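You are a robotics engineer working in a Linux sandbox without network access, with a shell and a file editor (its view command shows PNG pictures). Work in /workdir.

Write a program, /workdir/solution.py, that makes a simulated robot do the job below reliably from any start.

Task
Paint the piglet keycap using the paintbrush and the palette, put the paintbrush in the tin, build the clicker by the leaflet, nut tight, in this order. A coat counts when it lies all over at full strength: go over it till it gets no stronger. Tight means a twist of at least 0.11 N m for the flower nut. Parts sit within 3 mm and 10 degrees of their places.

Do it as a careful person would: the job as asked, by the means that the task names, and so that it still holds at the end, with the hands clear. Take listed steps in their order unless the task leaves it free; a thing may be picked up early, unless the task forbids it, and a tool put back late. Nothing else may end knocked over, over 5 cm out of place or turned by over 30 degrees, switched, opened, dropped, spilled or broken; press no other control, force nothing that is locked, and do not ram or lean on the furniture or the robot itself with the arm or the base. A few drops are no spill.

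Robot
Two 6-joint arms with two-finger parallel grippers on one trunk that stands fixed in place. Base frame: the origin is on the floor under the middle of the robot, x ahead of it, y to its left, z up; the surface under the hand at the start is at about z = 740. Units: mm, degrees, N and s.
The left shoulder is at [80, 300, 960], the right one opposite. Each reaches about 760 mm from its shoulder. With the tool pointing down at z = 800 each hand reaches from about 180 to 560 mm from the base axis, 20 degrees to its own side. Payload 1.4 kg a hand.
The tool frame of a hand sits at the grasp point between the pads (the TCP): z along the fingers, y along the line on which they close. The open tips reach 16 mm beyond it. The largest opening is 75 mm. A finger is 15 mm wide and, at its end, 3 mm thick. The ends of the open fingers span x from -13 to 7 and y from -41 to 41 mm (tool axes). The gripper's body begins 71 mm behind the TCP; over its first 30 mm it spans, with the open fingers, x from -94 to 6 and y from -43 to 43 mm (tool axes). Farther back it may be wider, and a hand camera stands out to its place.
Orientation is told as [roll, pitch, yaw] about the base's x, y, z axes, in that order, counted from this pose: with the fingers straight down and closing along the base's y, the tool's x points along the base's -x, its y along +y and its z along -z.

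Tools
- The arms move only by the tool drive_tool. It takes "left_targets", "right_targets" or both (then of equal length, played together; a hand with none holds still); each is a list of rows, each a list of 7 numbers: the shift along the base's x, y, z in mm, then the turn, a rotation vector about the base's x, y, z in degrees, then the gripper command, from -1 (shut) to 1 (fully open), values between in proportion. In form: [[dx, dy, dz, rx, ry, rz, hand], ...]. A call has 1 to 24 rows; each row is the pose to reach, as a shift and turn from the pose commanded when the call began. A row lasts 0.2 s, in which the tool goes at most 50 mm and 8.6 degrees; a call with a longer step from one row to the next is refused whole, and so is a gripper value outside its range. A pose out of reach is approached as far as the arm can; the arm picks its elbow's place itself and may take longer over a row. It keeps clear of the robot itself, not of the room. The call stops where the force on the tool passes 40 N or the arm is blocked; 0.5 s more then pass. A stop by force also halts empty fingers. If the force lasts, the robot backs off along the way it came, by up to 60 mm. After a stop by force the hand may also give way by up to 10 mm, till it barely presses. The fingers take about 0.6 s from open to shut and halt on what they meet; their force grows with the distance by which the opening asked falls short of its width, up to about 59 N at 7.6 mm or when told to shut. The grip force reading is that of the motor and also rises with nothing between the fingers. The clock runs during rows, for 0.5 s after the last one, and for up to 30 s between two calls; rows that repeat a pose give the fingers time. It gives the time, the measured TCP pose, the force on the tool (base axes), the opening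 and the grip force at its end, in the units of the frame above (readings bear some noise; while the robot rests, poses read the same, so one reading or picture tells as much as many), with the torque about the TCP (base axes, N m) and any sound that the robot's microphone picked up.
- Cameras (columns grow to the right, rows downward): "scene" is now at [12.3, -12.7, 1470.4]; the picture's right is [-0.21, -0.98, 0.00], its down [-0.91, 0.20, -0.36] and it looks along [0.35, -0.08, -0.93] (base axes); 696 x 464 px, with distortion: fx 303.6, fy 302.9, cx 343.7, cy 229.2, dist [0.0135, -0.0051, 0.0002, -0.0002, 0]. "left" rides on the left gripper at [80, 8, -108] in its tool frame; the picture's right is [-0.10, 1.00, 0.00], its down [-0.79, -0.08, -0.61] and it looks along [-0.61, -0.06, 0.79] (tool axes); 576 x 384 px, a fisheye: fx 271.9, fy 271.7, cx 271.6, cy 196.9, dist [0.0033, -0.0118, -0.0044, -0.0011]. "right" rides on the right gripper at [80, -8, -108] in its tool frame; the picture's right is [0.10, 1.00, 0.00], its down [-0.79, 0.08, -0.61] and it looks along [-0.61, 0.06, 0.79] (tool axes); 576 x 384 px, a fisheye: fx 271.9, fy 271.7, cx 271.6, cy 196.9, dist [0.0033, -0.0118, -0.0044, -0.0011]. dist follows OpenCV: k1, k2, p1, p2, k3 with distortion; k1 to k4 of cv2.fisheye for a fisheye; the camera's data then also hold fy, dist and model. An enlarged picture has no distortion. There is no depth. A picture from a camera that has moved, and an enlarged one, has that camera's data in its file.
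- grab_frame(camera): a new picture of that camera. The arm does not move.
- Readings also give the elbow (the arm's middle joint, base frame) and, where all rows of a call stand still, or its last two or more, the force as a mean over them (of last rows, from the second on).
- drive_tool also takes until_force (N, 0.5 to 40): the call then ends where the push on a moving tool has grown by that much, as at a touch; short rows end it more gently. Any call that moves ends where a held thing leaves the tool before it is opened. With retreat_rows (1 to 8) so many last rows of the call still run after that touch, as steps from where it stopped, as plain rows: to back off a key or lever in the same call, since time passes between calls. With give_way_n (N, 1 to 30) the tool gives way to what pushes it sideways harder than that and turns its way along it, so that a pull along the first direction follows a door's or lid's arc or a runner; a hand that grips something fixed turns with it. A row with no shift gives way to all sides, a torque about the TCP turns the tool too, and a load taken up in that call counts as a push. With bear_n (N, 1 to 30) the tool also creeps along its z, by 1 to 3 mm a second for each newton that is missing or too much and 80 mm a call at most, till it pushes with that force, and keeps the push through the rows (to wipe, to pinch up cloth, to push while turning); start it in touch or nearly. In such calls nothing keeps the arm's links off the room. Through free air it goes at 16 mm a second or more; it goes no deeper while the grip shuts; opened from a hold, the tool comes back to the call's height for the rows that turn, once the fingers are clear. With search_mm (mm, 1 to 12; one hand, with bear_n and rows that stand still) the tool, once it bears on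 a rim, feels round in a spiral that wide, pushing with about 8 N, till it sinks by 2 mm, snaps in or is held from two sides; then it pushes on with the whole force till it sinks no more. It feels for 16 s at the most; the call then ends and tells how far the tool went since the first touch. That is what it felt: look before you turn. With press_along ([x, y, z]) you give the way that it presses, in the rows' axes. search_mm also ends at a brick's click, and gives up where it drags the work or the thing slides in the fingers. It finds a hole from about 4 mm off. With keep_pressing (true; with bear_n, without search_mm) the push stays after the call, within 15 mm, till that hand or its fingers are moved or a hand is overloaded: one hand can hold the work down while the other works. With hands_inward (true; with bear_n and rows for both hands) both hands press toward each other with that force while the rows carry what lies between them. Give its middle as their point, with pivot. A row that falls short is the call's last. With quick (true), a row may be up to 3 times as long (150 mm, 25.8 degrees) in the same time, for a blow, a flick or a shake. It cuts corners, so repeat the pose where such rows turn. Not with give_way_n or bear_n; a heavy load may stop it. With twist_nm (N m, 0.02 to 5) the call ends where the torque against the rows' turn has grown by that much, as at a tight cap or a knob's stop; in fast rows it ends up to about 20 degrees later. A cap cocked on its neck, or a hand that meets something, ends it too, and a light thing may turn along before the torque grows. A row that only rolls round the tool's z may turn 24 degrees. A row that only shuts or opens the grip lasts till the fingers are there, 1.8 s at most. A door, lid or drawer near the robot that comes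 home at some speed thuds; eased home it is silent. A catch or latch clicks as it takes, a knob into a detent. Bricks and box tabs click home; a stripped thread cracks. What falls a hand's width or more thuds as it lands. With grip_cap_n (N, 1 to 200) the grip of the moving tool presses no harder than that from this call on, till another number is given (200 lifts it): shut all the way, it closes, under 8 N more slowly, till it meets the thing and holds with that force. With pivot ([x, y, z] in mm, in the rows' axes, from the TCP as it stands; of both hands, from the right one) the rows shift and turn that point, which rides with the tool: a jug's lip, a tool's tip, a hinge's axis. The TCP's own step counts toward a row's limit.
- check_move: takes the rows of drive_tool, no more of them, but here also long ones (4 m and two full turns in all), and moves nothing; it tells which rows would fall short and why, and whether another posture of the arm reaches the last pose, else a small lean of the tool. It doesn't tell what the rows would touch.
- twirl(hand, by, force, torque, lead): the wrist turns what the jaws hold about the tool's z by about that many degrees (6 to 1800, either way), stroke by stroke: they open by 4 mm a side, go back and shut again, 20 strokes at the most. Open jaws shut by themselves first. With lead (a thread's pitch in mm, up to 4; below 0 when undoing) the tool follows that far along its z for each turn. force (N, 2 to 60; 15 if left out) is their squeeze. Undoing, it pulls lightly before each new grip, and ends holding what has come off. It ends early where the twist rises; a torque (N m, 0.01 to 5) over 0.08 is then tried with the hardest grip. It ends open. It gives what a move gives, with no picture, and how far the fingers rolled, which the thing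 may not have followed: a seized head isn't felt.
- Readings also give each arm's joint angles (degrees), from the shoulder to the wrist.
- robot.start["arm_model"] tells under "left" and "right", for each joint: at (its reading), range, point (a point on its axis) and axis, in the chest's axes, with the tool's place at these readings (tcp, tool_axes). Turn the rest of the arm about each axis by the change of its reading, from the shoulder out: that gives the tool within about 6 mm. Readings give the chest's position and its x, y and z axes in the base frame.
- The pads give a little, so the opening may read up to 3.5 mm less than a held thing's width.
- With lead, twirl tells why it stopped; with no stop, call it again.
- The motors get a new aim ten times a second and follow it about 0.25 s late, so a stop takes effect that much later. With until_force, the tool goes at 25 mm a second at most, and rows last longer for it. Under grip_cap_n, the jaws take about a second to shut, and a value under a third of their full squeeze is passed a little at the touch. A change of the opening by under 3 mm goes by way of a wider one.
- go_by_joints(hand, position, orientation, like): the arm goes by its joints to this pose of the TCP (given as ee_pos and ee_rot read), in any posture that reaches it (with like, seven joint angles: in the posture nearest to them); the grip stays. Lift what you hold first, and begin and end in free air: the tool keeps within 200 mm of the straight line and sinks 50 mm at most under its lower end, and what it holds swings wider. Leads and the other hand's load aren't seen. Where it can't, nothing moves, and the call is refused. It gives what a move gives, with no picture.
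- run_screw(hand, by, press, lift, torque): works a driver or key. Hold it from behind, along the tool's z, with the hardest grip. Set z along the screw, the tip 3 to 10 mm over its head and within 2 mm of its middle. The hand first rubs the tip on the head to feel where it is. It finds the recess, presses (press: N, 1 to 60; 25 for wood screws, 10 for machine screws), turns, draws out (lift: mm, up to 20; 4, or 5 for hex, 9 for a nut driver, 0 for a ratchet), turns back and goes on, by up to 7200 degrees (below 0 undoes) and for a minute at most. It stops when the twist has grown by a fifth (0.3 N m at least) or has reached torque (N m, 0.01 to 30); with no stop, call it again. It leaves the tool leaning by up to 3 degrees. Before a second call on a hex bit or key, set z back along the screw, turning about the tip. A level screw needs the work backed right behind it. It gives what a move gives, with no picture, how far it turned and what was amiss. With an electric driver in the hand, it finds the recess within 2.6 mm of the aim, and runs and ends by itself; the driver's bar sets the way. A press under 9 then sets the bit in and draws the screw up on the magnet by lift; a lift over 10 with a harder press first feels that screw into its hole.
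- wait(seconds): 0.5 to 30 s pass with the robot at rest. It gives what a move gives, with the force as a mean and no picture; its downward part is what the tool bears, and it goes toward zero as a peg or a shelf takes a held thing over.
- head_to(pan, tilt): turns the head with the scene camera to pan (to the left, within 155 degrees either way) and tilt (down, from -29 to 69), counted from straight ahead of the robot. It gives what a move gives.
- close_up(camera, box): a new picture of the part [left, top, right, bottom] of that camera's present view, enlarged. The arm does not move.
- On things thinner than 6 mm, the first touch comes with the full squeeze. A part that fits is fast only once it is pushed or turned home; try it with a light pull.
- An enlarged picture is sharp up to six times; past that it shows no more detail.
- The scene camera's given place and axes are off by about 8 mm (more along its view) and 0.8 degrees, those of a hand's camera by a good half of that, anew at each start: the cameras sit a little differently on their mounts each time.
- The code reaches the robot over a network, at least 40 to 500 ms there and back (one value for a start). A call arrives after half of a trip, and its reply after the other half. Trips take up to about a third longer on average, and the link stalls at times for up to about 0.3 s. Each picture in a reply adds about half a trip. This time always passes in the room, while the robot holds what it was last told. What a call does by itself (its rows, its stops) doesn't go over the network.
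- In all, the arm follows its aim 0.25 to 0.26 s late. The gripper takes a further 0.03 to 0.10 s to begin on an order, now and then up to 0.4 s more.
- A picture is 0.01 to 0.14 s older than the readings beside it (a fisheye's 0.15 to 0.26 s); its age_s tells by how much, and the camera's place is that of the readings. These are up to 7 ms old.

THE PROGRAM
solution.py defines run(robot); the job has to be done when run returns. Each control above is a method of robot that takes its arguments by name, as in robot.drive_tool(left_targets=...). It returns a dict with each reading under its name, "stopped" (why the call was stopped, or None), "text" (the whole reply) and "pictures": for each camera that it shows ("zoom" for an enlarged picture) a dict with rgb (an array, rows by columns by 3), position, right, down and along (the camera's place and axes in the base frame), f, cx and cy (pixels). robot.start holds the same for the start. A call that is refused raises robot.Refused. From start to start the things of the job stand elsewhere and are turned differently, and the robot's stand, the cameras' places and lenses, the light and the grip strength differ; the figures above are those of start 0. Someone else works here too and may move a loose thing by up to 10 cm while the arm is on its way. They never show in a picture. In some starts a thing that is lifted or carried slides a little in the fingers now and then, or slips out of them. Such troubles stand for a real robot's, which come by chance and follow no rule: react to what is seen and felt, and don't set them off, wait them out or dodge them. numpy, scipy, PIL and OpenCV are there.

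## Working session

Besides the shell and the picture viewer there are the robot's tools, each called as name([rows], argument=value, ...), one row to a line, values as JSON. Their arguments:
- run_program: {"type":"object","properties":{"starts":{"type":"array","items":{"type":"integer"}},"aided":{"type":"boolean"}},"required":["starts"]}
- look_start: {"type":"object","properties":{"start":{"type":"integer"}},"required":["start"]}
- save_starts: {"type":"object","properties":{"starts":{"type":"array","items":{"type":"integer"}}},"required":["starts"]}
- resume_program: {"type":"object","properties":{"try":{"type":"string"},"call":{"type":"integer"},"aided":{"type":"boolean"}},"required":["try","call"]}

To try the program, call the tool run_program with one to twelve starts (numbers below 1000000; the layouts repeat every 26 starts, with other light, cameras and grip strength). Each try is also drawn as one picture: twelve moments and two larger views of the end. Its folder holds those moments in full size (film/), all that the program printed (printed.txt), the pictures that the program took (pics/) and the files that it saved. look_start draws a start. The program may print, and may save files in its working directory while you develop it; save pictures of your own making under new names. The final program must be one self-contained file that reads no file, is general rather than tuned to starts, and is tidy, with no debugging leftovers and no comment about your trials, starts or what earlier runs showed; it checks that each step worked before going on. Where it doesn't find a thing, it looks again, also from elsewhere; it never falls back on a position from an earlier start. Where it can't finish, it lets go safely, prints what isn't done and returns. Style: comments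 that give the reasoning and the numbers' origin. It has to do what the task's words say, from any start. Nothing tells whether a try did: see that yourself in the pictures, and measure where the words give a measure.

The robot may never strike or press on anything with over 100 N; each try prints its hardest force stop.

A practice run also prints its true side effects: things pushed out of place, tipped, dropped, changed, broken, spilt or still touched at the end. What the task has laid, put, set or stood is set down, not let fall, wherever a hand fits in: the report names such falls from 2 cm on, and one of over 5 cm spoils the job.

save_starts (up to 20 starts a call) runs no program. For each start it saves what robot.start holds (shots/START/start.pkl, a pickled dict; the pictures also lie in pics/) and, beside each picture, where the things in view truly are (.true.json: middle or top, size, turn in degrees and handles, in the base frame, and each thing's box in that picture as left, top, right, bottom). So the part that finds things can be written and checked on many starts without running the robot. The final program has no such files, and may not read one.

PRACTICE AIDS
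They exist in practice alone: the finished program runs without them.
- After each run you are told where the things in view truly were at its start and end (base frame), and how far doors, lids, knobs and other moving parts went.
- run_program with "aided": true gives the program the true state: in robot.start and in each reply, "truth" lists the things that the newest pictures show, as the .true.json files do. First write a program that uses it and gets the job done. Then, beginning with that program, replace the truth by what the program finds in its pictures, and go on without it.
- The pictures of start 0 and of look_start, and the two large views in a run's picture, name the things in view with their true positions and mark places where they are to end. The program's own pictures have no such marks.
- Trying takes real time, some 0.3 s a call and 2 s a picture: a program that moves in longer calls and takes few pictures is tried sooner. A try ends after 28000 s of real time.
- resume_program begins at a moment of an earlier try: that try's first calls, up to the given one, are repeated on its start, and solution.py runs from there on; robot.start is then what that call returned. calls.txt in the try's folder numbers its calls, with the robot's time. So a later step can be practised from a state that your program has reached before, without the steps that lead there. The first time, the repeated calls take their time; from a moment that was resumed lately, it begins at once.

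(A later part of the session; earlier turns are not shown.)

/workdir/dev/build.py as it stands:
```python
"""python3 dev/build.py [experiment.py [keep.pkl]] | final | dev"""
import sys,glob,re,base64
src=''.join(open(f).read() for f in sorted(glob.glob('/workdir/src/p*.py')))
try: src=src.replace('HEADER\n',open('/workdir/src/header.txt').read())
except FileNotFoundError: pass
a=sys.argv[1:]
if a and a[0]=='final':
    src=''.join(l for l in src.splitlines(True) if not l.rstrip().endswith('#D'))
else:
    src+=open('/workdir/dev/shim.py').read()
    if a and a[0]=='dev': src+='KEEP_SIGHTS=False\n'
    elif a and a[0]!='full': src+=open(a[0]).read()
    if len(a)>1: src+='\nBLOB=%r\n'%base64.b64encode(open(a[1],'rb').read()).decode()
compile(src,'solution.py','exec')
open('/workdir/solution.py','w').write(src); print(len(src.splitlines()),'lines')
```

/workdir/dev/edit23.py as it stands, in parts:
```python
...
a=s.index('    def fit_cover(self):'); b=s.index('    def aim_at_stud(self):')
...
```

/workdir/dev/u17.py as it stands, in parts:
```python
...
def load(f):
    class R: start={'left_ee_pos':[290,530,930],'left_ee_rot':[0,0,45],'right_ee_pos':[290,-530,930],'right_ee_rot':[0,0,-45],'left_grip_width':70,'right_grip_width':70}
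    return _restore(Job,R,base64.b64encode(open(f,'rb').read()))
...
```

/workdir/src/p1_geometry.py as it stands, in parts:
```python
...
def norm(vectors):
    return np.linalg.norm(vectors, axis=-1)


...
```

View /workdir/view/a.png

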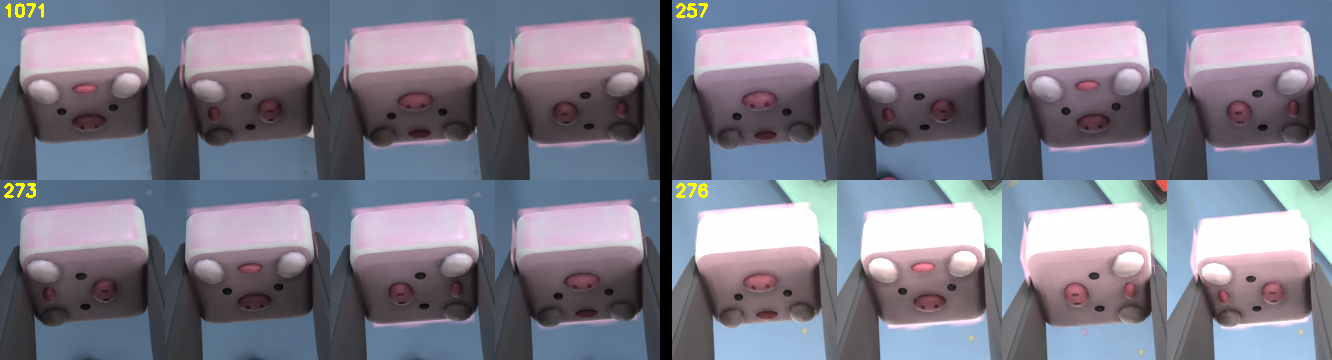

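```bash
cd /workdir; grep -n TROUBLE runs/082_*/log.txt | cut -c1-200; python3 dev/build.py final; awk 'length>100' solution.py; grep -n "#D\|self.log\|truth\|pickle\|open(" solution.py; wc -l solution.py; cp solution.py dev/final_v4.py; cp -r src src_bak_1330; diff dev/final_v3.py dev/final_v4.py
```

```text
2378 lines
2378 solution.py
1704a1705,1707
> # On the easel the wall faces the ceiling's light, and a bright camera may show it plain white,
> # paint and all. It is then judged with the hand in this pose, where it faces the table.
> SHADE, GLARE = at(420, 230, 930) @ ry(-72) @ DOWN, 240
1731a1735
>         self.is_dazzled = False
1788,1790c1792,1808
<     def tints(self):
<         """ln(red/green) of the wall's patches."""
<         view = self.look_in_hand(HOLDER)
---
>     def meet_at_easel(self):
>         self.travel(HOLDER, self.carrying(HOLDER, EASEL @ rz(-self.grasps[HOLDER].yaw)))
>         self.look_in_hand(HOLDER)
>         self.onlooker = self.camera(HOLDER)
>         self.travel(PAINTER, self.brushing(2 * STAND_OFF))
>         self.look_in_hand(PAINTER)
>         self.brush_sent = self.brushing(STAND_OFF)
>         self.move(PAINTER, self.brush_sent, 8.0)
> 
>     def draw_brush_back(self):
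>         self.brush_along([STAND_OFF * share for share in (1.5, 2, 2.5, 2.5)])
> 
>     def cap_picture(self):
>         return self.picture(HOLDER, apply(self.loads[HOLDER][1], KINDS["piglet"].corners()), 14)
> 
>     def patch_colours(self, view):
>         """Red and green of the wall's patches, as the camera gives them."""
1792,1794c1810,1811
<         tint = np.log((rgb[..., 0] * view.table[0] / TABLE_RGB[0] + 1)
<                       / (rgb[..., 1] * view.table[1] / TABLE_RGB[1] + 1))
<         return np.array([[tint[(np.abs(points[..., :2] - (x, y)) < 1).all(-1)].mean()
---
>         rgb = rgb * view.table / TABLE_RGB
>         return np.array([[rgb[(np.abs(points[..., :2] - (x, y)) < 1).all(-1)].mean(0)[:2]
1796a1814,1825
>     def tints(self):
>         """ln(red/green) of the wall's patches."""
>         if self.is_dazzled:
>             self.draw_brush_back()
>             self.travel(HOLDER, SHADE)
>             view = self.cap_picture()       # no outline is fitted here, before the white leaflet
>             self.meet_at_easel()
>         else:
>             view = self.look_in_hand(HOLDER)
>         colours = self.patch_colours(view) + 1
>         return np.log(colours[..., 0] / colours[..., 1])
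> 
1799c1828
<         view = self.picture(HOLDER, apply(self.loads[HOLDER][1], KINDS["piglet"].corners()), 14)
---
>         view = self.cap_picture()
1871,1878c1900
<         yaw = self.grasps[HOLDER].yaw
<         self.travel(HOLDER, self.carrying(HOLDER, EASEL @ rz(-yaw)))
<         self.look_in_hand(HOLDER)
<         self.onlooker = self.camera(HOLDER)
<         self.travel(PAINTER, self.brushing(2 * STAND_OFF))
<         self.look_in_hand(PAINTER)
<         self.brush_sent = self.brushing(STAND_OFF)
<         self.move(PAINTER, self.brush_sent, 8.0)
---
>         self.meet_at_easel()
1879a1902
>             self.is_dazzled = self.patch_colours(self.cap_picture()).max() > GLARE
1883c1906
<         self.brush_along([STAND_OFF * share for share in (1.5, 2, 2.5, 2.5)])
---
>         self.draw_brush_back()
1887c1910
<         self.bare_walls.remove(yaw)
---
>         self.bare_walls.remove(self.grasps[HOLDER].yaw)
```

```bash
cd /workdir; cat dev/walls.py; ls runs/082_start276/pics | wc -l; ls runs/082_start276/pics | sed -n 800,880p | tr '\n' ' '; grep -n "" runs/082_start276/log.txt | sed -n '/\[685 1283\]/p' | cut -c1-220
```

```text
"""python3 dev/walls.py 066 : last close-up of each wall at the easel, for every try of a run"""
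import sys,glob,json,numpy as np,cv2
rows=[]
for d in sorted(glob.glob(f'/workdir/runs/{sys.argv[1]}_start*')):
    items=[]
    for f in sorted(glob.glob(d+'/pics/*_zoom.json'),key=lambda f:int(f.split('/')[-1].split('_')[0])):
        j=json.load(open(f)); j=j.get('camera',j) if isinstance(j.get('camera'),dict) else j
        items.append((int(f.split('/')[-1].split('_')[0]),np.array(j['position']),f[:-4]+'png'))
    # the easel: where the holding hand's camera stands for most pictures
    P=np.array([p for _,p,_ in items]); cnt=(np.linalg.norm(P[:,None]-P[None],axis=-1)<15).sum(1)
    cnt[P[:,2]>1300]=0
    c=P[cnt.argmax()]; e=[(n,f) for n,p,f in items if np.linalg.norm(p-c)<20]
    groups=[[e[0]]]
    for a in e[1:]:
        (groups[-1].append(a) if a[0]-groups[-1][-1][0]<12 else groups.append([a]))
    groups=[g for g in groups if len(g)>5]
    print(d[14:],[(g[-1][0],len(g)) for g in groups])
    ims=[cv2.imread(g[-1][1]) for g in groups][-4:]
    def crop(im):
        h,w=im.shape[:2]; im=im[int(.18*h):int(.85*h),int(.2*w):int(.8*w)]
        return cv2.resize(im,(165,180),interpolation=cv2.INTER_AREA)
    row=np.hstack([crop(i) for i in ims]+[np.zeros((180,165,3),np.uint8)]*(4-len(ims)))
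    cv2.putText(row,d.split('start')[1],(3,16),0,.55,(0,255,255),2); rows.append(row)
if len(rows)%2: rows.append(0*rows[0])
cv2.imwrite('/workdir/view/a.png',np.vstack([np.hstack([rows[i],np.zeros((180,12,3),np.uint8),rows[i+1]]) for i in range(0,len(rows),2)]))
738
1040:[685 1283]    > drive r 6 [2.7, 25.1, -17.9, 0.3, -0.3, -0.0, -1.0]  => [306.2, -37.6, 952.5] [58.2, -27.2, -67.8] F [0.4, -1.0, 1.2] T [-0.05, 0.04, 0.02] w 8.20 57.10 
1041:[685 1283] patches True [162.11 144.36] [255.72 255.7 ] 
1042:[685 1283] coat [19 26 23 10] [ 46 126 119  49] 1 
```

```bash
cd /workdir; cat > dev/shade.py <<'EOF'
import sys,glob,json,numpy as np,cv2
d='/workdir/runs/'+sys.argv[1]
items=[]
for f in sorted(glob.glob(d+'/pics/*_zoom.json'),key=lambda f:int(f.split('/')[-1].split('_')[0])):
    j=json.load(open(f)); j=j.get('camera',j) if isinstance(j.get('camera'),dict) else j
    items.append((int(f.split('/')[-1].split('_')[0]),np.array(j['position']),f[:-4]+'png'))
P=np.array([p for _,p,_ in items])
# camera in shade pose
sel=[(n,p,f) for n,p,f in items if np.linalg.norm(p-np.array(eval(sys.argv[2])))<40] if len(sys.argv)>2 else None
if sel is None:
    cnt=(np.linalg.norm(P[:,None]-P[None],axis=-1)<15).sum(1)
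    for i in np.argsort(-cnt)[::12][:20]: print(P[i].round(),cnt[i])
else:
    print([n for n,_,_ in sel])
    ims=[]
    for n,p,f in sel[-40:]:
        im=cv2.resize(cv2.imread(f),(160,170),interpolation=cv2.INTER_AREA); cv2.putText(im,str(n),(3,14),0,.45,(0,255,255),1); ims.append(im)
    while len(ims)%10: ims.append(0*ims[0])
    cv2.imwrite('/workdir/view/a.png',np.vstack([np.hstack(ims[i:i+10]) for i in range(0,len(ims),10)]))
EOF
python3 dev/shade.py 082_start276
```

```text
[ 331.   42. 1035.] 121
[ 334.   43. 1033.] 121
[ 330.   45. 1032.] 121
[ 331.   43. 1036.] 121
[ 332.   48. 1033.] 121
[ 332.   46. 1040.] 121
[ 330.   44. 1032.] 121
[ 334.   50. 1034.] 121
[ 330.   38. 1032.] 121
[ 329.   44. 1027.] 120
[ 335.   47. 1041.] 113
[184.  -6. 986.] 58
[181.  -8. 980.] 58
[181.  -6. 978.] 57
[183.  -6. 981.] 57
[292. 232. 891.] 53
[290. 232. 894.] 53
[291. 231. 894.] 53
[294. 231. 893.] 53
[290. 230. 894.] 53
```

```bash
cd /workdir; python3 dev/shade.py 082_start276 '(291,231,893)'
```

```text
[107, 134, 147, 160, 173, 185, 198, 210, 222, 281, 293, 305, 317, 328, 340, 352, 364, 375, 387, 398, 452, 463, 475, 486, 498, 509, 521, 532, 544, 555, 567, 578, 590, 601, 612, 669, 680, 692, 703, 714, 726, 737, 748, 760, 771, 782, 794, 805, 816, 827, 839, 850, 861]
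```

View /workdir/view/a.png

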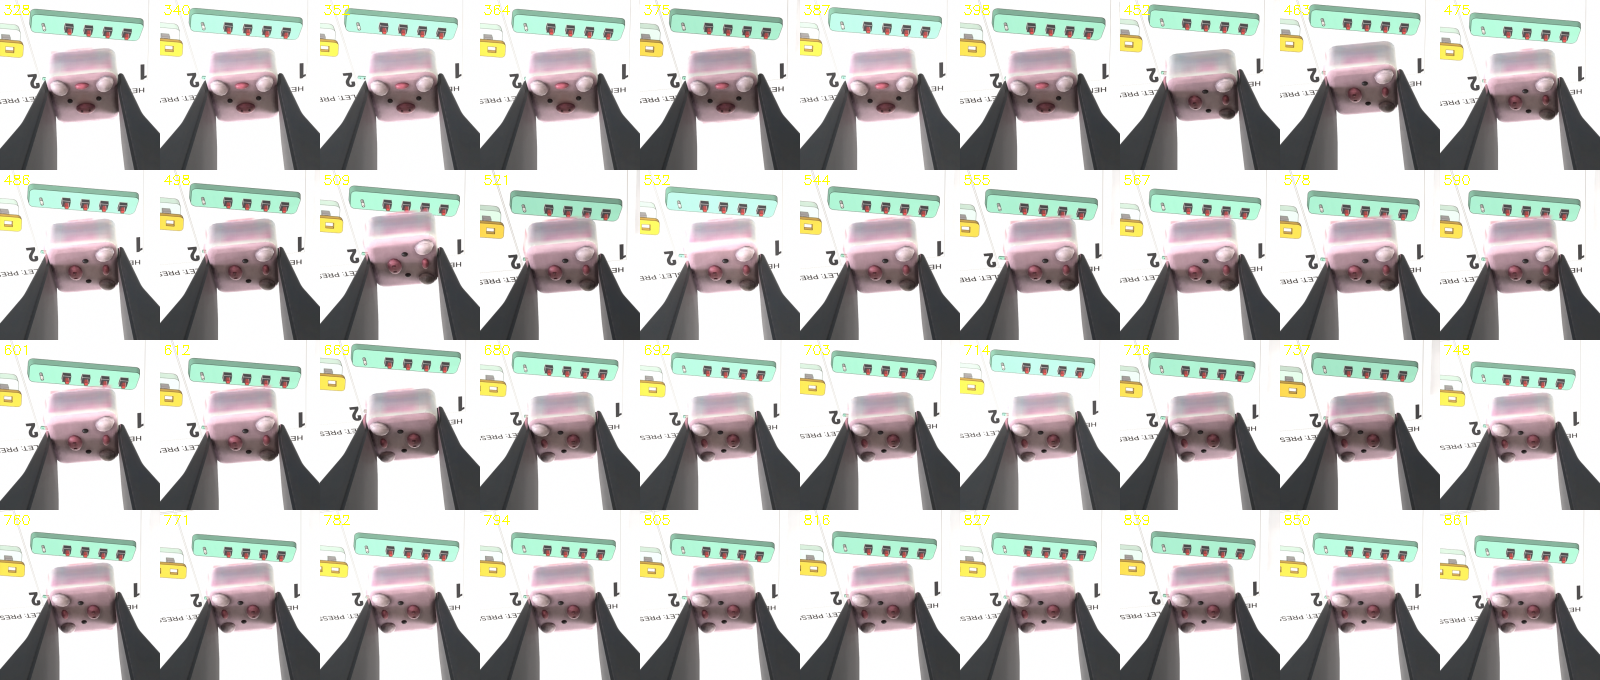

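run_program(starts=[284,285,286,287,288,289,290,291,292,293,294,295])

```text
start 284: the program ran to its end; ended at 1388 s after 746 calls; force stops 0; side effects: none; picture: runs/083_start284/film.png
truly, at the start (base frame, mm): paintbrush middle [456.0, -296.0, 762.0], turned 18.0 degrees; piglet keycap middle [518.0, 20.0, 747.0], turned -109.0 degrees; palette middle [555.0, -361.0, 745.0], turned 87.0 degrees; tin top [360.0, -299.0, 744.0], turned -94.0 degrees; clicker base middle [418.0, -126.0, 759.0], turned 0.0 degrees; clicker cover middle [676.0, 233.0, 744.0], turned -160.0 degrees; flower nut middle [572.0, 336.0, 747.0], turned -76.0 degrees; hen keycap middle [451.0, 178.0, 747.0], turned 170.0 degrees; cow keycap middle [572.0, -26.0, 747.0], turned 168.0 degrees; panda keycap middle [402.0, 242.0, 747.0], turned 90.0 degrees; tin middle [360.0, -299.0, 749.0], turned -94.0 degrees; brush rest middle [458.0, -300.0, 752.0], turned -72.0 degrees; second switch stem middle [378.0, -126.0, 774.0], slid to -0.0 (shut 0.0, open 3.0); third switch stem middle [416.0, -126.0, 774.0], slid to -0.0 (shut 0.0, open 3.0); first switch stem middle [340.0, -127.0, 774.0], slid to -0.0 (shut 0.0, open 3.0); fourth switch stem middle [454.0, -126.0, 774.0], slid to -0.0 (shut 0.0, open 3.0)
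truly, at the end (base frame, mm): paintbrush middle [363.0, -301.0, 749.0], turned -5.0 degrees; piglet keycap middle [436.0, 40.0, 781.0], turned 43.0 degrees; palette middle [555.0, -361.0, 745.0], turned 87.0 degrees; tin top [362.0, -299.0, 744.0], turned -94.0 degrees; clicker base middle [410.0, 15.0, 759.0], turned 44.0 degrees; clicker cover middle [410.0, 14.0, 762.0], turned 44.0 degrees; flower nut middle [472.0, 74.0, 774.0], turned -150.0 degrees; hen keycap middle [354.0, -39.0, 781.0], turned 43.0 degrees; cow keycap middle [382.0, -13.0, 781.0], turned 43.0 degrees; panda keycap middle [409.0, 13.0, 781.0], turned 43.0 degrees; tin middle [362.0, -299.0, 749.0], turned -94.0 degrees; brush rest middle [458.0, -300.0, 752.0], turned -72.0 degrees
truly, parts that move: second switch stem slides from 0 (shut) to 3 (open) mm: -0 at the start, -0 to 3 on the way, -0 at the end; third switch stem slides from 0 (shut) to 3 (open) mm: -0 at the start, -0 to 3 on the way, -0 at the end; first switch stem slides from 0 (shut) to 3 (open) mm: -0 at the start, -0 to 3 on the way, -0 at the end; fourth switch stem slides from 0 (shut) to 3 (open) mm: -0 at the start, -0 to 3 on the way, -0 at the end
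Done.

start 285: the program ran to its end; ended at 1343 s after 703 calls; force stops 0; side effects: none; picture: runs/083_start285/film.png
truly, at the start (base frame, mm): paintbrush middle [385.0, -336.0, 762.0], turned 28.0 degrees; piglet keycap middle [383.0, 106.0, 747.0], turned -23.0 degrees; palette middle [410.0, -93.0, 745.0], turned -26.0 degrees; tin top [267.0, -255.0, 744.0], turned -94.0 degrees; clicker base middle [306.0, 28.0, 759.0], turned -169.0 degrees; clicker cover middle [473.0, 226.0, 744.0], turned -80.0 degrees; flower nut middle [343.0, 368.0, 747.0], turned -42.0 degrees; hen keycap middle [350.0, 240.0, 747.0], turned 10.0 degrees; cow keycap middle [361.0, 183.0, 747.0], turned -88.0 degrees; panda keycap middle [299.0, 140.0, 747.0], turned 128.0 degrees; brush rest middle [387.0, -340.0, 752.0], turned -62.0 degrees; tin middle [267.0, -255.0, 749.0], turned -94.0 degrees; first switch stem middle [383.0, 42.0, 774.0], slid to -0.0 (shut 0.0, open 3.0); second switch stem middle [345.0, 35.0, 774.0], slid to -0.0 (shut 0.0, open 3.0); third switch stem middle [308.0, 28.0, 774.0], slid to -0.0 (shut 0.0, open 3.0); fourth switch stem middle [271.0, 21.0, 774.0], slid to -0.0 (shut 0.0, open 3.0)
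truly, at the end (base frame, mm): paintbrush middle [261.0, -254.0, 748.0], turned -5.0 degrees; piglet keycap middle [362.0, 74.0, 781.0], turned 60.0 degrees; palette middle [411.0, -93.0, 745.0], turned -27.0 degrees; tin top [263.0, -253.0, 744.0], turned -94.0 degrees; clicker base middle [344.0, 43.0, 759.0], turned 60.0 degrees; clicker cover middle [344.0, 43.0, 762.0], turned 61.0 degrees; flower nut middle [386.0, 117.0, 774.0], turned -104.0 degrees; hen keycap middle [305.0, -25.0, 781.0], turned 61.0 degrees; cow keycap middle [324.0, 8.0, 781.0], turned 61.0 degrees; panda keycap middle [343.0, 41.0, 781.0], turned 61.0 degrees; brush rest middle [388.0, -340.0, 752.0], turned -62.0 degrees; tin middle [263.0, -253.0, 749.0], turned -94.0 degrees
truly, parts that move: first switch stem slides from 0 (shut) to 3 (open) mm: -0 at the start, -0 to -0 on the way, -0 at the end; second switch stem slides from 0 (shut) to 3 (open) mm: -0 at the start, -0 to -0 on the way, -0 at the end; third switch stem slides from 0 (shut) to 3 (open) mm: -0 at the start, -0 to 3 on the way, -0 at the end; fourth switch stem slides from 0 (shut) to 3 (open) mm: -0 at the start, -0 to 3 on the way, -0 at the end
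Done.

start 286: the program ran to its end; ended at 1558 s after 715 calls; force stops 0; side effects: none; picture: runs/083_start286/film.png
truly, at the start (base frame, mm): paintbrush middle [310.0, -308.0, 762.0], turned 2.0 degrees; piglet keycap middle [246.0, 120.0, 747.0], turned -40.0 degrees; palette middle [400.0, -224.0, 745.0], turned -104.0 degrees; tin top [229.0, -242.0, 744.0], turned -94.0 degrees; clicker base middle [275.0, -48.0, 759.0], turned -4.0 degrees; clicker cover middle [512.0, 285.0, 744.0], turned 163.0 degrees; flower nut middle [244.0, 279.0, 747.0], turned 67.0 degrees; hen keycap middle [354.0, 281.0, 747.0], turned 106.0 degrees; cow keycap middle [388.0, 50.0, 747.0], turned -85.0 degrees; panda keycap middle [209.0, 194.0, 747.0], turned -91.0 degrees; brush rest middle [311.0, -313.0, 752.0], turned -88.0 degrees; tin middle [229.0, -242.0, 749.0], turned -94.0 degrees; fourth switch stem middle [311.0, -50.0, 774.0], slid to -0.0 (shut 0.0, open 3.0); third switch stem middle [273.0, -48.0, 774.0], slid to -0.0 (shut 0.0, open 3.0); leaflet middle [582.0, -49.0, 873.0], turned -90.0 degrees; second switch stem middle [235.0, -45.0, 774.0], slid to -0.0 (shut 0.0, open 3.0)
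truly, at the end (base frame, mm): paintbrush middle [229.0, -239.0, 749.0], turned 177.0 degrees; piglet keycap middle [348.0, 130.0, 781.0], turned 59.0 degrees; palette middle [400.0, -223.0, 745.0], turned -104.0 degrees; tin top [229.0, -242.0, 744.0], turned -94.0 degrees; clicker base middle [330.0, 99.0, 759.0], turned 59.0 degrees; clicker cover middle [330.0, 99.0, 762.0], turned 59.0 degrees; flower nut middle [373.0, 172.0, 774.0], turned 83.0 degrees; hen keycap middle [290.0, 32.0, 781.0], turned 59.0 degrees; cow keycap middle [310.0, 64.0, 781.0], turned 60.0 degrees; panda keycap middle [329.0, 97.0, 781.0], turned 60.0 degrees; brush rest middle [311.0, -313.0, 752.0], turned -88.0 degrees; tin middle [229.0, -242.0, 749.0], turned -94.0 degrees; fourth switch stem middle [348.0, 130.0, 774.0], slid to -0.0 (shut 0.0, open 3.0)
truly, parts that move: fourth switch stem slides from 0 (shut) to 3 (open) mm: -0 at the start, -0 to 3 on the way, -0 at the end; third switch stem slides from 0 (shut) to 3 (open) mm: -0 at the start, -0 to 3 on the way, -0 at the end; second switch stem slides from 0 (shut) to 3 (open) mm: -0 at the start, -0 to 3 on the way, -0 at the end; first switch stem slides from 0 (shut) to 3 (open) mm: -0 at the start, -0 to -0 on the way, -0 at the end
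click the hen on: the hen is not where it was
Done.

start 287: the program ran to its end; ended at 1366 s after 733 calls; force stops 0; side effects: none; picture: runs/083_start287/film.png
truly, at the start (base frame, mm): paintbrush middle [353.0, -355.0, 762.0], turned 16.0 degrees; piglet keycap middle [329.0, -52.0, 747.0], turned 47.0 degrees; palette middle [516.0, -421.0, 745.0], turned -159.0 degrees; tin top [255.0, -383.0, 744.0], turned -93.0 degrees; clicker base middle [305.0, -182.0, 759.0], turned -162.0 degrees; clicker cover middle [481.0, 221.0, 744.0], turned -111.0 degrees; flower nut middle [344.0, 238.0, 747.0], turned -98.0 degrees; hen keycap middle [376.0, 126.0, 747.0], turned -151.0 degrees; cow keycap middle [449.0, -48.0, 747.0], turned -8.0 degrees; panda keycap middle [364.0, 24.0, 747.0], turned 21.0 degrees; brush rest middle [355.0, -360.0, 752.0], turned -74.0 degrees; second switch stem middle [343.0, -170.0, 774.0], slid to -0.0 (shut 0.0, open 3.0); first switch stem middle [379.0, -158.0, 774.0], slid to -0.0 (shut 0.0, open 3.0); third switch stem middle [307.0, -181.0, 774.0], slid to -0.0 (shut 0.0, open 3.0); fourth switch stem middle [271.0, -193.0, 774.0], slid to -0.0 (shut 0.0, open 3.0); tin middle [255.0, -383.0, 749.0], turned -93.0 degrees
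truly, at the end (base frame, mm): paintbrush middle [247.0, -383.0, 749.0], turned -2.0 degrees; piglet keycap middle [296.0, 10.0, 781.0], turned 118.0 degrees; palette middle [516.0, -421.0, 745.0], turned -159.0 degrees; tin top [249.0, -382.0, 744.0], turned -92.0 degrees; clicker base middle [313.0, -21.0, 759.0], turned 118.0 degrees; clicker cover middle [314.0, -22.0, 762.0], turned 118.0 degrees; flower nut middle [273.0, 54.0, 774.0], turned 170.0 degrees; hen keycap middle [350.0, -90.0, 781.0], turned 118.0 degrees; cow keycap middle [332.0, -57.0, 781.0], turned 118.0 degrees; panda keycap middle [314.0, -23.0, 781.0], turned 118.0 degrees; tin middle [249.0, -382.0, 749.0], turned -92.0 degrees; brush rest middle [354.0, -359.0, 752.0], turned -74.0 degrees
truly, parts that move: second switch stem slides from 0 (shut) to 3 (open) mm: -0 at the start, -0 to 3 on the way, -0 at the end; first switch stem slides from 0 (shut) to 3 (open) mm: -0 at the start, -0 to 3 on the way, -0 at the end; third switch stem slides from 0 (shut) to 3 (open) mm: -0 at the start, -0 to 3 on the way, -0 at the end; fourth switch stem slides from 0 (shut) to 3 (open) mm: -0 at the start, -0 to 3 on the way, -0 at the end
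Done.

start 288: the program ran to its end; ended at 1378 s after 695 calls; force stops 0; side effects: none; picture: runs/083_start288/film.png
truly, at the start (base frame, mm): paintbrush middle [410.0, -324.0, 762.0], turned 4.0 degrees; piglet keycap middle [424.0, 61.0, 747.0], turned 139.0 degrees; palette middle [499.0, -232.0, 745.0], turned -78.0 degrees; tin top [333.0, -280.0, 744.0], turned -91.0 degrees; clicker base middle [403.0, -66.0, 759.0], turned -12.0 degrees; clicker cover middle [561.0, 159.0, 744.0], turned -66.0 degrees; flower nut middle [343.0, 375.0, 747.0], turned 132.0 degrees; hen keycap middle [344.0, 172.0, 747.0], turned 43.0 degrees; cow keycap middle [460.0, 128.0, 747.0], turned 118.0 degrees; panda keycap middle [278.0, 217.0, 747.0], turned 95.0 degrees; brush rest middle [411.0, -329.0, 752.0], turned -86.0 degrees; tin middle [333.0, -280.0, 749.0], turned -91.0 degrees; fourth switch stem middle [438.0, -73.0, 774.0], slid to -0.0 (shut 0.0, open 3.0); third switch stem middle [401.0, -66.0, 774.0], slid to -0.0 (shut 0.0, open 3.0); second switch stem middle [364.0, -58.0, 774.0], slid to -0.0 (shut 0.0, open 3.0); first switch stem middle [327.0, -50.0, 774.0], slid to -0.0 (shut 0.0, open 3.0)
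truly, at the end (base frame, mm): paintbrush middle [327.0, -282.0, 749.0], turned 1.0 degrees; piglet keycap middle [388.0, 16.0, 781.0], turned -46.0 degrees; palette middle [500.0, -232.0, 745.0], turned -78.0 degrees; tin top [328.0, -279.0, 744.0], turned -90.0 degrees; clicker base middle [362.0, 42.0, 759.0], turned -45.0 degrees; clicker cover middle [363.0, 41.0, 762.0], turned -45.0 degrees; flower nut middle [423.0, -18.0, 774.0], turned 7.0 degrees; hen keycap middle [307.0, 97.0, 781.0], turned -46.0 degrees; cow keycap middle [334.0, 70.0, 781.0], turned -46.0 degrees; panda keycap middle [361.0, 43.0, 781.0], turned -45.0 degrees; brush rest middle [411.0, -329.0, 752.0], turned -86.0 degrees; tin middle [328.0, -279.0, 749.0], turned -90.0 degrees
truly, parts that move: fourth switch stem slides from 0 (shut) to 3 (open) mm: -0 at the start, -0 to 3 on the way, -0 at the end; third switch stem slides from 0 (shut) to 3 (open) mm: -0 at the start, -0 to 3 on the way, -0 at the end; second switch stem slides from 0 (shut) to 3 (open) mm: -0 at the start, -0 to 3 on the way, -0 at the end; first switch stem slides from 0 (shut) to 3 (open) mm: -0 at the start, -0 to 3 on the way, -0 at the end
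Done.

start 289: the program ran to its end; ended at 1395 s after 788 calls; force stops 0; side effects: none; picture: runs/083_start289/film.png
truly, at the start (base frame, mm): paintbrush middle [467.0, -361.0, 762.0], turned 2.0 degrees; piglet keycap middle [428.0, -91.0, 747.0], turned -21.0 degrees; palette middle [560.0, -393.0, 745.0], turned -75.0 degrees; tin top [363.0, -374.0, 744.0], turned -96.0 degrees; clicker base middle [518.0, -135.0, 759.0], turned -90.0 degrees; clicker cover middle [351.0, 198.0, 744.0], turned -86.0 degrees; flower nut middle [577.0, 255.0, 747.0], turned 70.0 degrees; hen keycap middle [478.0, 66.0, 747.0], turned 9.0 degrees; cow keycap middle [514.0, 130.0, 747.0], turned 158.0 degrees; panda keycap middle [423.0, 174.0, 747.0], turned -71.0 degrees; tin middle [363.0, -374.0, 749.0], turned -96.0 degrees; brush rest middle [468.0, -366.0, 752.0], turned -88.0 degrees; fourth switch stem middle [518.0, -171.0, 774.0], slid to -0.0 (shut 0.0, open 3.0); third switch stem middle [518.0, -133.0, 774.0], slid to -0.0 (shut 0.0, open 3.0); second switch stem middle [518.0, -95.0, 774.0], slid to -0.0 (shut 0.0, open 3.0); first switch stem middle [518.0, -57.0, 774.0], slid to -0.0 (shut 0.0, open 3.0)
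truly, at the end (base frame, mm): paintbrush middle [361.0, -375.0, 749.0], turned -7.0 degrees; piglet keycap middle [376.0, -110.0, 781.0], turned -105.0 degrees; palette middle [561.0, -394.0, 745.0], turned -75.0 degrees; tin top [363.0, -374.0, 744.0], turned -96.0 degrees; clicker base middle [385.0, -75.0, 759.0], turned -105.0 degrees; clicker cover middle [385.0, -74.0, 762.0], turned -105.0 degrees; flower nut middle [363.0, -157.0, 774.0], turned -29.0 degrees; hen keycap middle [406.0, 0.0, 781.0], turned -106.0 degrees; cow keycap middle [396.0, -36.0, 781.0], turned -105.0 degrees; panda keycap middle [386.0, -73.0, 781.0], turned -105.0 degrees; tin middle [363.0, -374.0, 749.0], turned -96.0 degrees; brush rest middle [468.0, -366.0, 752.0], turned -89.0 degrees; fourth switch stem middle [376.0, -110.0, 774.0], slid to -0.0 (shut 0.0, open 3.0)
truly, parts that move: fourth switch stem slides from 0 (shut) to 3 (open) mm: -0 at the start, -0 to 3 on the way, -0 at the end; third switch stem slides from 0 (shut) to 3 (open) mm: -0 at the start, -0 to 3 on the way, -0 at the end; second switch stem slides from 0 (shut) to 3 (open) mm: -0 at the start, -0 to 3 on the way, -0 at the end; first switch stem slides from 0 (shut) to 3 (open) mm: -0 at the start, -0 to 3 on the way, -0 at the end
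put the nut on: the nut has missed the stud
Done.

start 290: the program ran to its end; ended at 1205 s after 673 calls; force stops 0; side effects: none; picture: runs/083_start290/film.png
truly, at the start (base frame, mm): paintbrush middle [314.0, -168.0, 762.0], turned 1.0 degrees; piglet keycap middle [324.0, 124.0, 747.0], turned -7.0 degrees; palette middle [475.0, -348.0, 745.0], turned -119.0 degrees; tin top [209.0, -276.0, 744.0], turned -94.0 degrees; clicker base middle [387.0, 115.0, 759.0], turned 91.0 degrees; clicker cover middle [494.0, 345.0, 744.0], turned -45.0 degrees; flower nut middle [294.0, 281.0, 747.0], turned -115.0 degrees; hen keycap middle [259.0, 354.0, 747.0], turned -61.0 degrees; cow keycap middle [258.0, 155.0, 747.0], turned 86.0 degrees; panda keycap middle [301.0, 225.0, 747.0], turned 153.0 degrees; fourth switch stem middle [386.0, 151.0, 774.0], slid to -0.0 (shut 0.0, open 3.0); brush rest middle [315.0, -173.0, 752.0], turned -89.0 degrees; third switch stem middle [387.0, 113.0, 774.0], slid to -0.0 (shut 0.0, open 3.0); tin middle [209.0, -276.0, 749.0], turned -94.0 degrees; second switch stem middle [388.0, 75.0, 774.0], slid to -0.0 (shut 0.0, open 3.0); first switch stem middle [389.0, 37.0, 774.0], slid to -0.0 (shut 0.0, open 3.0)
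truly, at the end (base frame, mm): paintbrush middle [209.0, -275.0, 749.0], turned 169.0 degrees; piglet keycap middle [346.0, 150.0, 781.0], turned 59.0 degrees; palette middle [475.0, -348.0, 745.0], turned -120.0 degrees; tin top [209.0, -276.0, 744.0], turned -94.0 degrees; clicker base middle [327.0, 119.0, 759.0], turned 59.0 degrees; clicker cover middle [327.0, 118.0, 762.0], turned 59.0 degrees; flower nut middle [371.0, 192.0, 774.0], turned 80.0 degrees; hen keycap middle [286.0, 53.0, 781.0], turned 59.0 degrees; cow keycap middle [306.0, 85.0, 781.0], turned 58.0 degrees; panda keycap middle [326.0, 118.0, 781.0], turned 58.0 degrees; tin middle [209.0, -276.0, 749.0], turned -94.0 degrees; brush rest middle [314.0, -173.0, 752.0], turned -89.0 degrees
truly, parts that move: fourth switch stem slides from 0 (shut) to 3 (open) mm: -0 at the start, -0 to -0 on the way, -0 at the end; third switch stem slides from 0 (shut) to 3 (open) mm: -0 at the start, -0 to 3 on the way, -0 at the end; second switch stem slides from 0 (shut) to 3 (open) mm: -0 at the start, -0 to 3 on the way, -0 at the end; first switch stem slides from 0 (shut) to 3 (open) mm: -0 at the start, -0 to 3 on the way, -0 at the end; light switch rocker turns from -7 (shut) to 7 (open) degrees: 7 at the start, 7 to 7 on the way, 7 at the end
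Done.

start 291: the program ran to its end; ended at 1278 s after 714 calls; force stops 0; side effects: none; picture: runs/083_start291/film.png
truly, at the start (base frame, mm): paintbrush middle [372.0, -278.0, 762.0], turned 0.0 degrees; piglet keycap middle [279.0, -13.0, 747.0], turned 9.0 degrees; palette middle [459.0, -279.0, 745.0], turned -91.0 degrees; tin top [281.0, -339.0, 744.0], turned -91.0 degrees; clicker base middle [469.0, -83.0, 759.0], turned 89.0 degrees; clicker cover middle [524.0, 248.0, 744.0], turned -110.0 degrees; flower nut middle [327.0, 358.0, 747.0], turned 71.0 degrees; hen keycap middle [303.0, 181.0, 747.0], turned -12.0 degrees; cow keycap middle [423.0, 168.0, 747.0], turned -74.0 degrees; panda keycap middle [298.0, 127.0, 747.0], turned 141.0 degrees; brush rest middle [372.0, -283.0, 752.0], turned -90.0 degrees; tin middle [281.0, -339.0, 749.0], turned -91.0 degrees; first switch stem middle [468.0, -161.0, 774.0], slid to -0.0 (shut 0.0, open 3.0); second switch stem middle [468.0, -123.0, 774.0], slid to -0.0 (shut 0.0, open 3.0); third switch stem middle [469.0, -85.0, 774.0], slid to -0.0 (shut 0.0, open 3.0); fourth switch stem middle [470.0, -47.0, 774.0], slid to -0.0 (shut 0.0, open 3.0)
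truly, at the end (base frame, mm): paintbrush middle [280.0, -338.0, 749.0], turned -1.0 degrees; piglet keycap middle [422.0, 59.0, 781.0], turned 73.0 degrees; palette middle [459.0, -279.0, 745.0], turned -91.0 degrees; tin top [280.0, -339.0, 744.0], turned -91.0 degrees; clicker base middle [411.0, 24.0, 759.0], turned 73.0 degrees; clicker cover middle [411.0, 24.0, 762.0], turned 73.0 degrees; flower nut middle [436.0, 105.0, 774.0], turned 52.0 degrees; hen keycap middle [388.0, -50.0, 781.0], turned 73.0 degrees; cow keycap middle [400.0, -14.0, 781.0], turned 73.0 degrees; panda keycap middle [411.0, 22.0, 781.0], turned 73.0 degrees; tin middle [280.0, -339.0, 749.0], turned -91.0 degrees; brush rest middle [372.0, -280.0, 752.0], turned -90.0 degrees
truly, parts that move: first switch stem slides from 0 (shut) to 3 (open) mm: -0 at the start, -0 to 3 on the way, -0 at the end; second switch stem slides from 0 (shut) to 3 (open) mm: -0 at the start, -0 to 3 on the way, -0 at the end; third switch stem slides from 0 (shut) to 3 (open) mm: -0 at the start, -0 to 3 on the way, -0 at the end; fourth switch stem slides from 0 (shut) to 3 (open) mm: -0 at the start, -0 to 3 on the way, -0 at the end
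Done.

start 292: the program ran to its end; ended at 1530 s after 835 calls; force stops 0; side effects: none; picture: runs/083_start292/film.png
truly, at the start (base frame, mm): paintbrush middle [463.0, -365.0, 762.0], turned 21.0 degrees; piglet keycap middle [418.0, -96.0, 747.0], turned -7.0 degrees; palette middle [586.0, -434.0, 745.0], turned -78.0 degrees; tin top [345.0, -375.0, 744.0], turned -89.0 degrees; clicker base middle [491.0, -196.0, 759.0], turned -1.0 degrees; clicker cover middle [677.0, 180.0, 744.0], turned 159.0 degrees; flower nut middle [394.0, 106.0, 747.0], turned 21.0 degrees; hen keycap middle [539.0, 77.0, 747.0], turned 46.0 degrees; cow keycap middle [488.0, -74.0, 747.0], turned 18.0 degrees; panda keycap middle [455.0, 95.0, 747.0], turned -42.0 degrees; first switch stem middle [413.0, -195.0, 774.0], slid to -0.0 (shut 0.0, open 3.0); second switch stem middle [451.0, -196.0, 774.0], slid to -0.0 (shut 0.0, open 3.0); tin middle [345.0, -375.0, 749.0], turned -89.0 degrees; brush rest middle [466.0, -370.0, 752.0], turned -69.0 degrees; third switch stem middle [489.0, -196.0, 774.0], slid to -0.0 (shut 0.0, open 3.0); fourth switch stem middle [527.0, -196.0, 774.0], slid to -0.0 (shut 0.0, open 3.0)
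truly, at the end (base frame, mm): paintbrush middle [347.0, -376.0, 749.0], turned 1.0 degrees; piglet keycap middle [453.0, 235.0, 781.0], turned 32.0 degrees; palette middle [586.0, -434.0, 745.0], turned -79.0 degrees; tin top [344.0, -374.0, 744.0], turned -89.0 degrees; clicker base middle [423.0, 215.0, 759.0], turned 32.0 degrees; clicker cover middle [423.0, 215.0, 762.0], turned 32.0 degrees; flower nut middle [495.0, 261.0, 774.0], turned -17.0 degrees; hen keycap middle [357.0, 174.0, 781.0], turned 33.0 degrees; cow keycap middle [389.0, 194.0, 781.0], turned 32.0 degrees; panda keycap middle [421.0, 214.0, 781.0], turned 32.0 degrees; tin middle [344.0, -374.0, 749.0], turned -89.0 degrees; brush rest middle [465.0, -369.0, 752.0], turned -69.0 degrees
truly, parts that move: first switch stem slides from 0 (shut) to 3 (open) mm: -0 at the start, -0 to 3 on the way, -0 at the end; second switch stem slides from 0 (shut) to 3 (open) mm: -0 at the start, -0 to 3 on the way, -0 at the end; third switch stem slides from 0 (shut) to 3 (open) mm: -0 at the start, -0 to 3 on the way, -0 at the end; fourth switch stem slides from 0 (shut) to 3 (open) mm: -0 at the start, -0 to 3 on the way, -0 at the end
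paint the piglet's first wall: the piglet is not where it was
Done.

start 293: the program ran to its end; ended at 1363 s after 708 calls; force stops 0; side effects: none; picture: runs/083_start293/film.png
truly, at the start (base frame, mm): paintbrush middle [364.0, -377.0, 762.0], turned 14.0 degrees; piglet keycap middle [310.0, -27.0, 747.0], turned -87.0 degrees; palette middle [464.0, -335.0, 745.0], turned 92.0 degrees; tin top [264.0, -359.0, 744.0], turned -98.0 degrees; clicker base middle [400.0, -63.0, 759.0], turned 75.0 degrees; clicker cover middle [581.0, 197.0, 744.0], turned -26.0 degrees; flower nut middle [331.0, 243.0, 747.0], turned 142.0 degrees; hen keycap middle [423.0, 163.0, 747.0], turned -48.0 degrees; cow keycap middle [320.0, 104.0, 747.0], turned 125.0 degrees; panda keycap middle [315.0, 22.0, 747.0], turned 4.0 degrees; brush rest middle [365.0, -382.0, 752.0], turned -76.0 degrees; first switch stem middle [380.0, -139.0, 774.0], slid to -0.0 (shut 0.0, open 3.0); tin middle [264.0, -359.0, 749.0], turned -98.0 degrees; second switch stem middle [390.0, -102.0, 774.0], slid to -0.0 (shut 0.0, open 3.0); third switch stem middle [399.0, -65.0, 774.0], slid to -0.0 (shut 0.0, open 3.0); leaflet middle [623.0, -138.0, 873.0], turned -91.0 degrees
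truly, at the end (base frame, mm): paintbrush middle [264.0, -361.0, 749.0], turned -9.0 degrees; piglet keycap middle [416.0, 54.0, 781.0], turned 59.0 degrees; palette middle [464.0, -336.0, 745.0], turned 92.0 degrees; tin top [261.0, -358.0, 744.0], turned -98.0 degrees; clicker base middle [398.0, 23.0, 759.0], turned 59.0 degrees; clicker cover middle [398.0, 23.0, 762.0], turned 59.0 degrees; flower nut middle [442.0, 96.0, 774.0], turned -54.0 degrees; hen keycap middle [358.0, -44.0, 781.0], turned 59.0 degrees; cow keycap middle [377.0, -12.0, 781.0], turned 59.0 degrees; panda keycap middle [397.0, 21.0, 781.0], turned 59.0 degrees; brush rest middle [366.0, -382.0, 752.0], turned -76.0 degrees; tin middle [261.0, -358.0, 749.0], turned -98.0 degrees
truly, parts that move: first switch stem slides from 0 (shut) to 3 (open) mm: -0 at the start, -0 to 3 on the way, -0 at the end; second switch stem slides from 0 (shut) to 3 (open) mm: -0 at the start, -0 to 3 on the way, -0 at the end; third switch stem slides from 0 (shut) to 3 (open) mm: -0 at the start, -0 to 3 on the way, -0 at the end; fourth switch stem slides from 0 (shut) to 3 (open) mm: -0 at the start, -0 to 3 on the way, -0 at the end
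Done.

start 294: the program ran to its end; ended at 1534 s after 751 calls; force stops 0; side effects: none; picture: runs/083_start294/film.png
truly, at the start (base frame, mm): paintbrush middle [384.0, -278.0, 762.0], turned -11.0 degrees; piglet keycap middle [408.0, 132.0, 747.0], turned -81.0 degrees; palette middle [561.0, -237.0, 745.0], turned -4.0 degrees; tin top [247.0, -130.0, 744.0], turned 87.0 degrees; clicker base middle [432.0, -40.0, 759.0], turned 98.0 degrees; clicker cover middle [481.0, 235.0, 744.0], turned -85.0 degrees; flower nut middle [451.0, 440.0, 747.0], turned 154.0 degrees; hen keycap middle [278.0, 255.0, 747.0], turned -5.0 degrees; cow keycap middle [366.0, 274.0, 747.0], turned 119.0 degrees; panda keycap middle [300.0, 326.0, 747.0], turned -29.0 degrees; brush rest middle [384.0, -283.0, 752.0], turned -101.0 degrees; first switch stem middle [443.0, -117.0, 774.0], slid to -0.0 (shut 0.0, open 3.0); second switch stem middle [437.0, -80.0, 774.0], slid to -0.0 (shut 0.0, open 3.0); tin middle [247.0, -130.0, 749.0], turned 87.0 degrees; third switch stem middle [432.0, -42.0, 774.0], slid to -0.0 (shut 0.0, open 3.0); fourth switch stem middle [427.0, -4.0, 774.0], slid to -0.0 (shut 0.0, open 3.0)
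truly, at the end (base frame, mm): paintbrush middle [247.0, -129.0, 749.0], turned 177.0 degrees; piglet keycap middle [369.0, 107.0, 781.0], turned 88.0 degrees; palette middle [561.0, -237.0, 745.0], turned -4.0 degrees; tin top [248.0, -130.0, 744.0], turned 87.0 degrees; clicker base middle [367.0, 71.0, 759.0], turned 87.0 degrees; clicker cover middle [367.0, 70.0, 762.0], turned 88.0 degrees; flower nut middle [372.0, 156.0, 774.0], turned -24.0 degrees; hen keycap middle [364.0, -7.0, 781.0], turned 88.0 degrees; cow keycap middle [366.0, 31.0, 781.0], turned 87.0 degrees; panda keycap middle [367.0, 69.0, 781.0], turned 88.0 degrees; brush rest middle [385.0, -283.0, 752.0], turned -102.0 degrees; tin middle [248.0, -130.0, 749.0], turned 87.0 degrees
truly, parts that move: first switch stem slides from 0 (shut) to 3 (open) mm: -0 at the start, -0 to 3 on the way, -0 at the end; second switch stem slides from 0 (shut) to 3 (open) mm: -0 at the start, -0 to 3 on the way, -0 at the end; third switch stem slides from 0 (shut) to 3 (open) mm: -0 at the start, -0 to 3 on the way, -0 at the end; fourth switch stem slides from 0 (shut) to 3 (open) mm: -0 at the start, -0 to 3 on the way, -0 at the end
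put the nut on: the nut is not where it was
Done.

start 295: the program ran to its end; ended at 1440 s after 742 calls; force stops 0; side effects: none; picture: runs/083_start295/film.png
truly, at the start (base frame, mm): paintbrush middle [446.0, -242.0, 762.0], turned 19.0 degrees; piglet keycap middle [337.0, 102.0, 747.0], turned 24.0 degrees; palette middle [584.0, -275.0, 745.0], turned -11.0 degrees; tin top [309.0, -283.0, 744.0], turned -94.0 degrees; clicker base middle [468.0, 15.0, 759.0], turned -90.0 degrees; clicker cover middle [539.0, 100.0, 744.0], turned -95.0 degrees; flower nut middle [522.0, 363.0, 747.0], turned -7.0 degrees; hen keycap middle [372.0, 206.0, 747.0], turned -176.0 degrees; cow keycap middle [460.0, 159.0, 747.0], turned -10.0 degrees; panda keycap middle [323.0, 276.0, 747.0], turned -152.0 degrees; brush rest middle [448.0, -247.0, 752.0], turned -71.0 degrees; tin middle [309.0, -283.0, 749.0], turned -94.0 degrees; first switch stem middle [468.0, 93.0, 774.0], slid to -0.0 (shut 0.0, open 3.0); second switch stem middle [468.0, 55.0, 774.0], slid to -0.0 (shut 0.0, open 3.0); fourth switch stem middle [468.0, -21.0, 774.0], slid to -0.0 (shut 0.0, open 3.0); third switch stem middle [468.0, 17.0, 774.0], slid to -0.0 (shut 0.0, open 3.0)
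truly, at the end (base frame, mm): paintbrush middle [306.0, -283.0, 749.0], turned -3.0 degrees; piglet keycap middle [372.0, 52.0, 781.0], turned -60.0 degrees; palette middle [585.0, -275.0, 745.0], turned -11.0 degrees; tin top [307.0, -282.0, 744.0], turned -93.0 degrees; clicker base middle [354.0, 83.0, 759.0], turned -60.0 degrees; clicker cover middle [353.0, 83.0, 762.0], turned -60.0 degrees; flower nut middle [396.0, 10.0, 774.0], turned 86.0 degrees; hen keycap middle [315.0, 151.0, 781.0], turned -60.0 degrees; cow keycap middle [334.0, 118.0, 781.0], turned -60.0 degrees; panda keycap middle [353.0, 85.0, 781.0], turned -60.0 degrees; tin middle [307.0, -282.0, 749.0], turned -93.0 degrees; brush rest middle [448.0, -247.0, 752.0], turned -71.0 degrees
truly, parts that move: first switch stem slides from 0 (shut) to 3 (open) mm: -0 at the start, -0 to 3 on the way, -0 at the end; second switch stem slides from 0 (shut) to 3 (open) mm: -0 at the start, -0 to 3 on the way, -0 at the end; fourth switch stem slides from 0 (shut) to 3 (open) mm: -0 at the start, -0 to 3 on the way, -0 at the end; third switch stem slides from 0 (shut) to 3 (open) mm: -0 at the start, -0 to 3 on the way, -0 at the end
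paint the piglet's first wall: the piglet is not where it was
Done.
```

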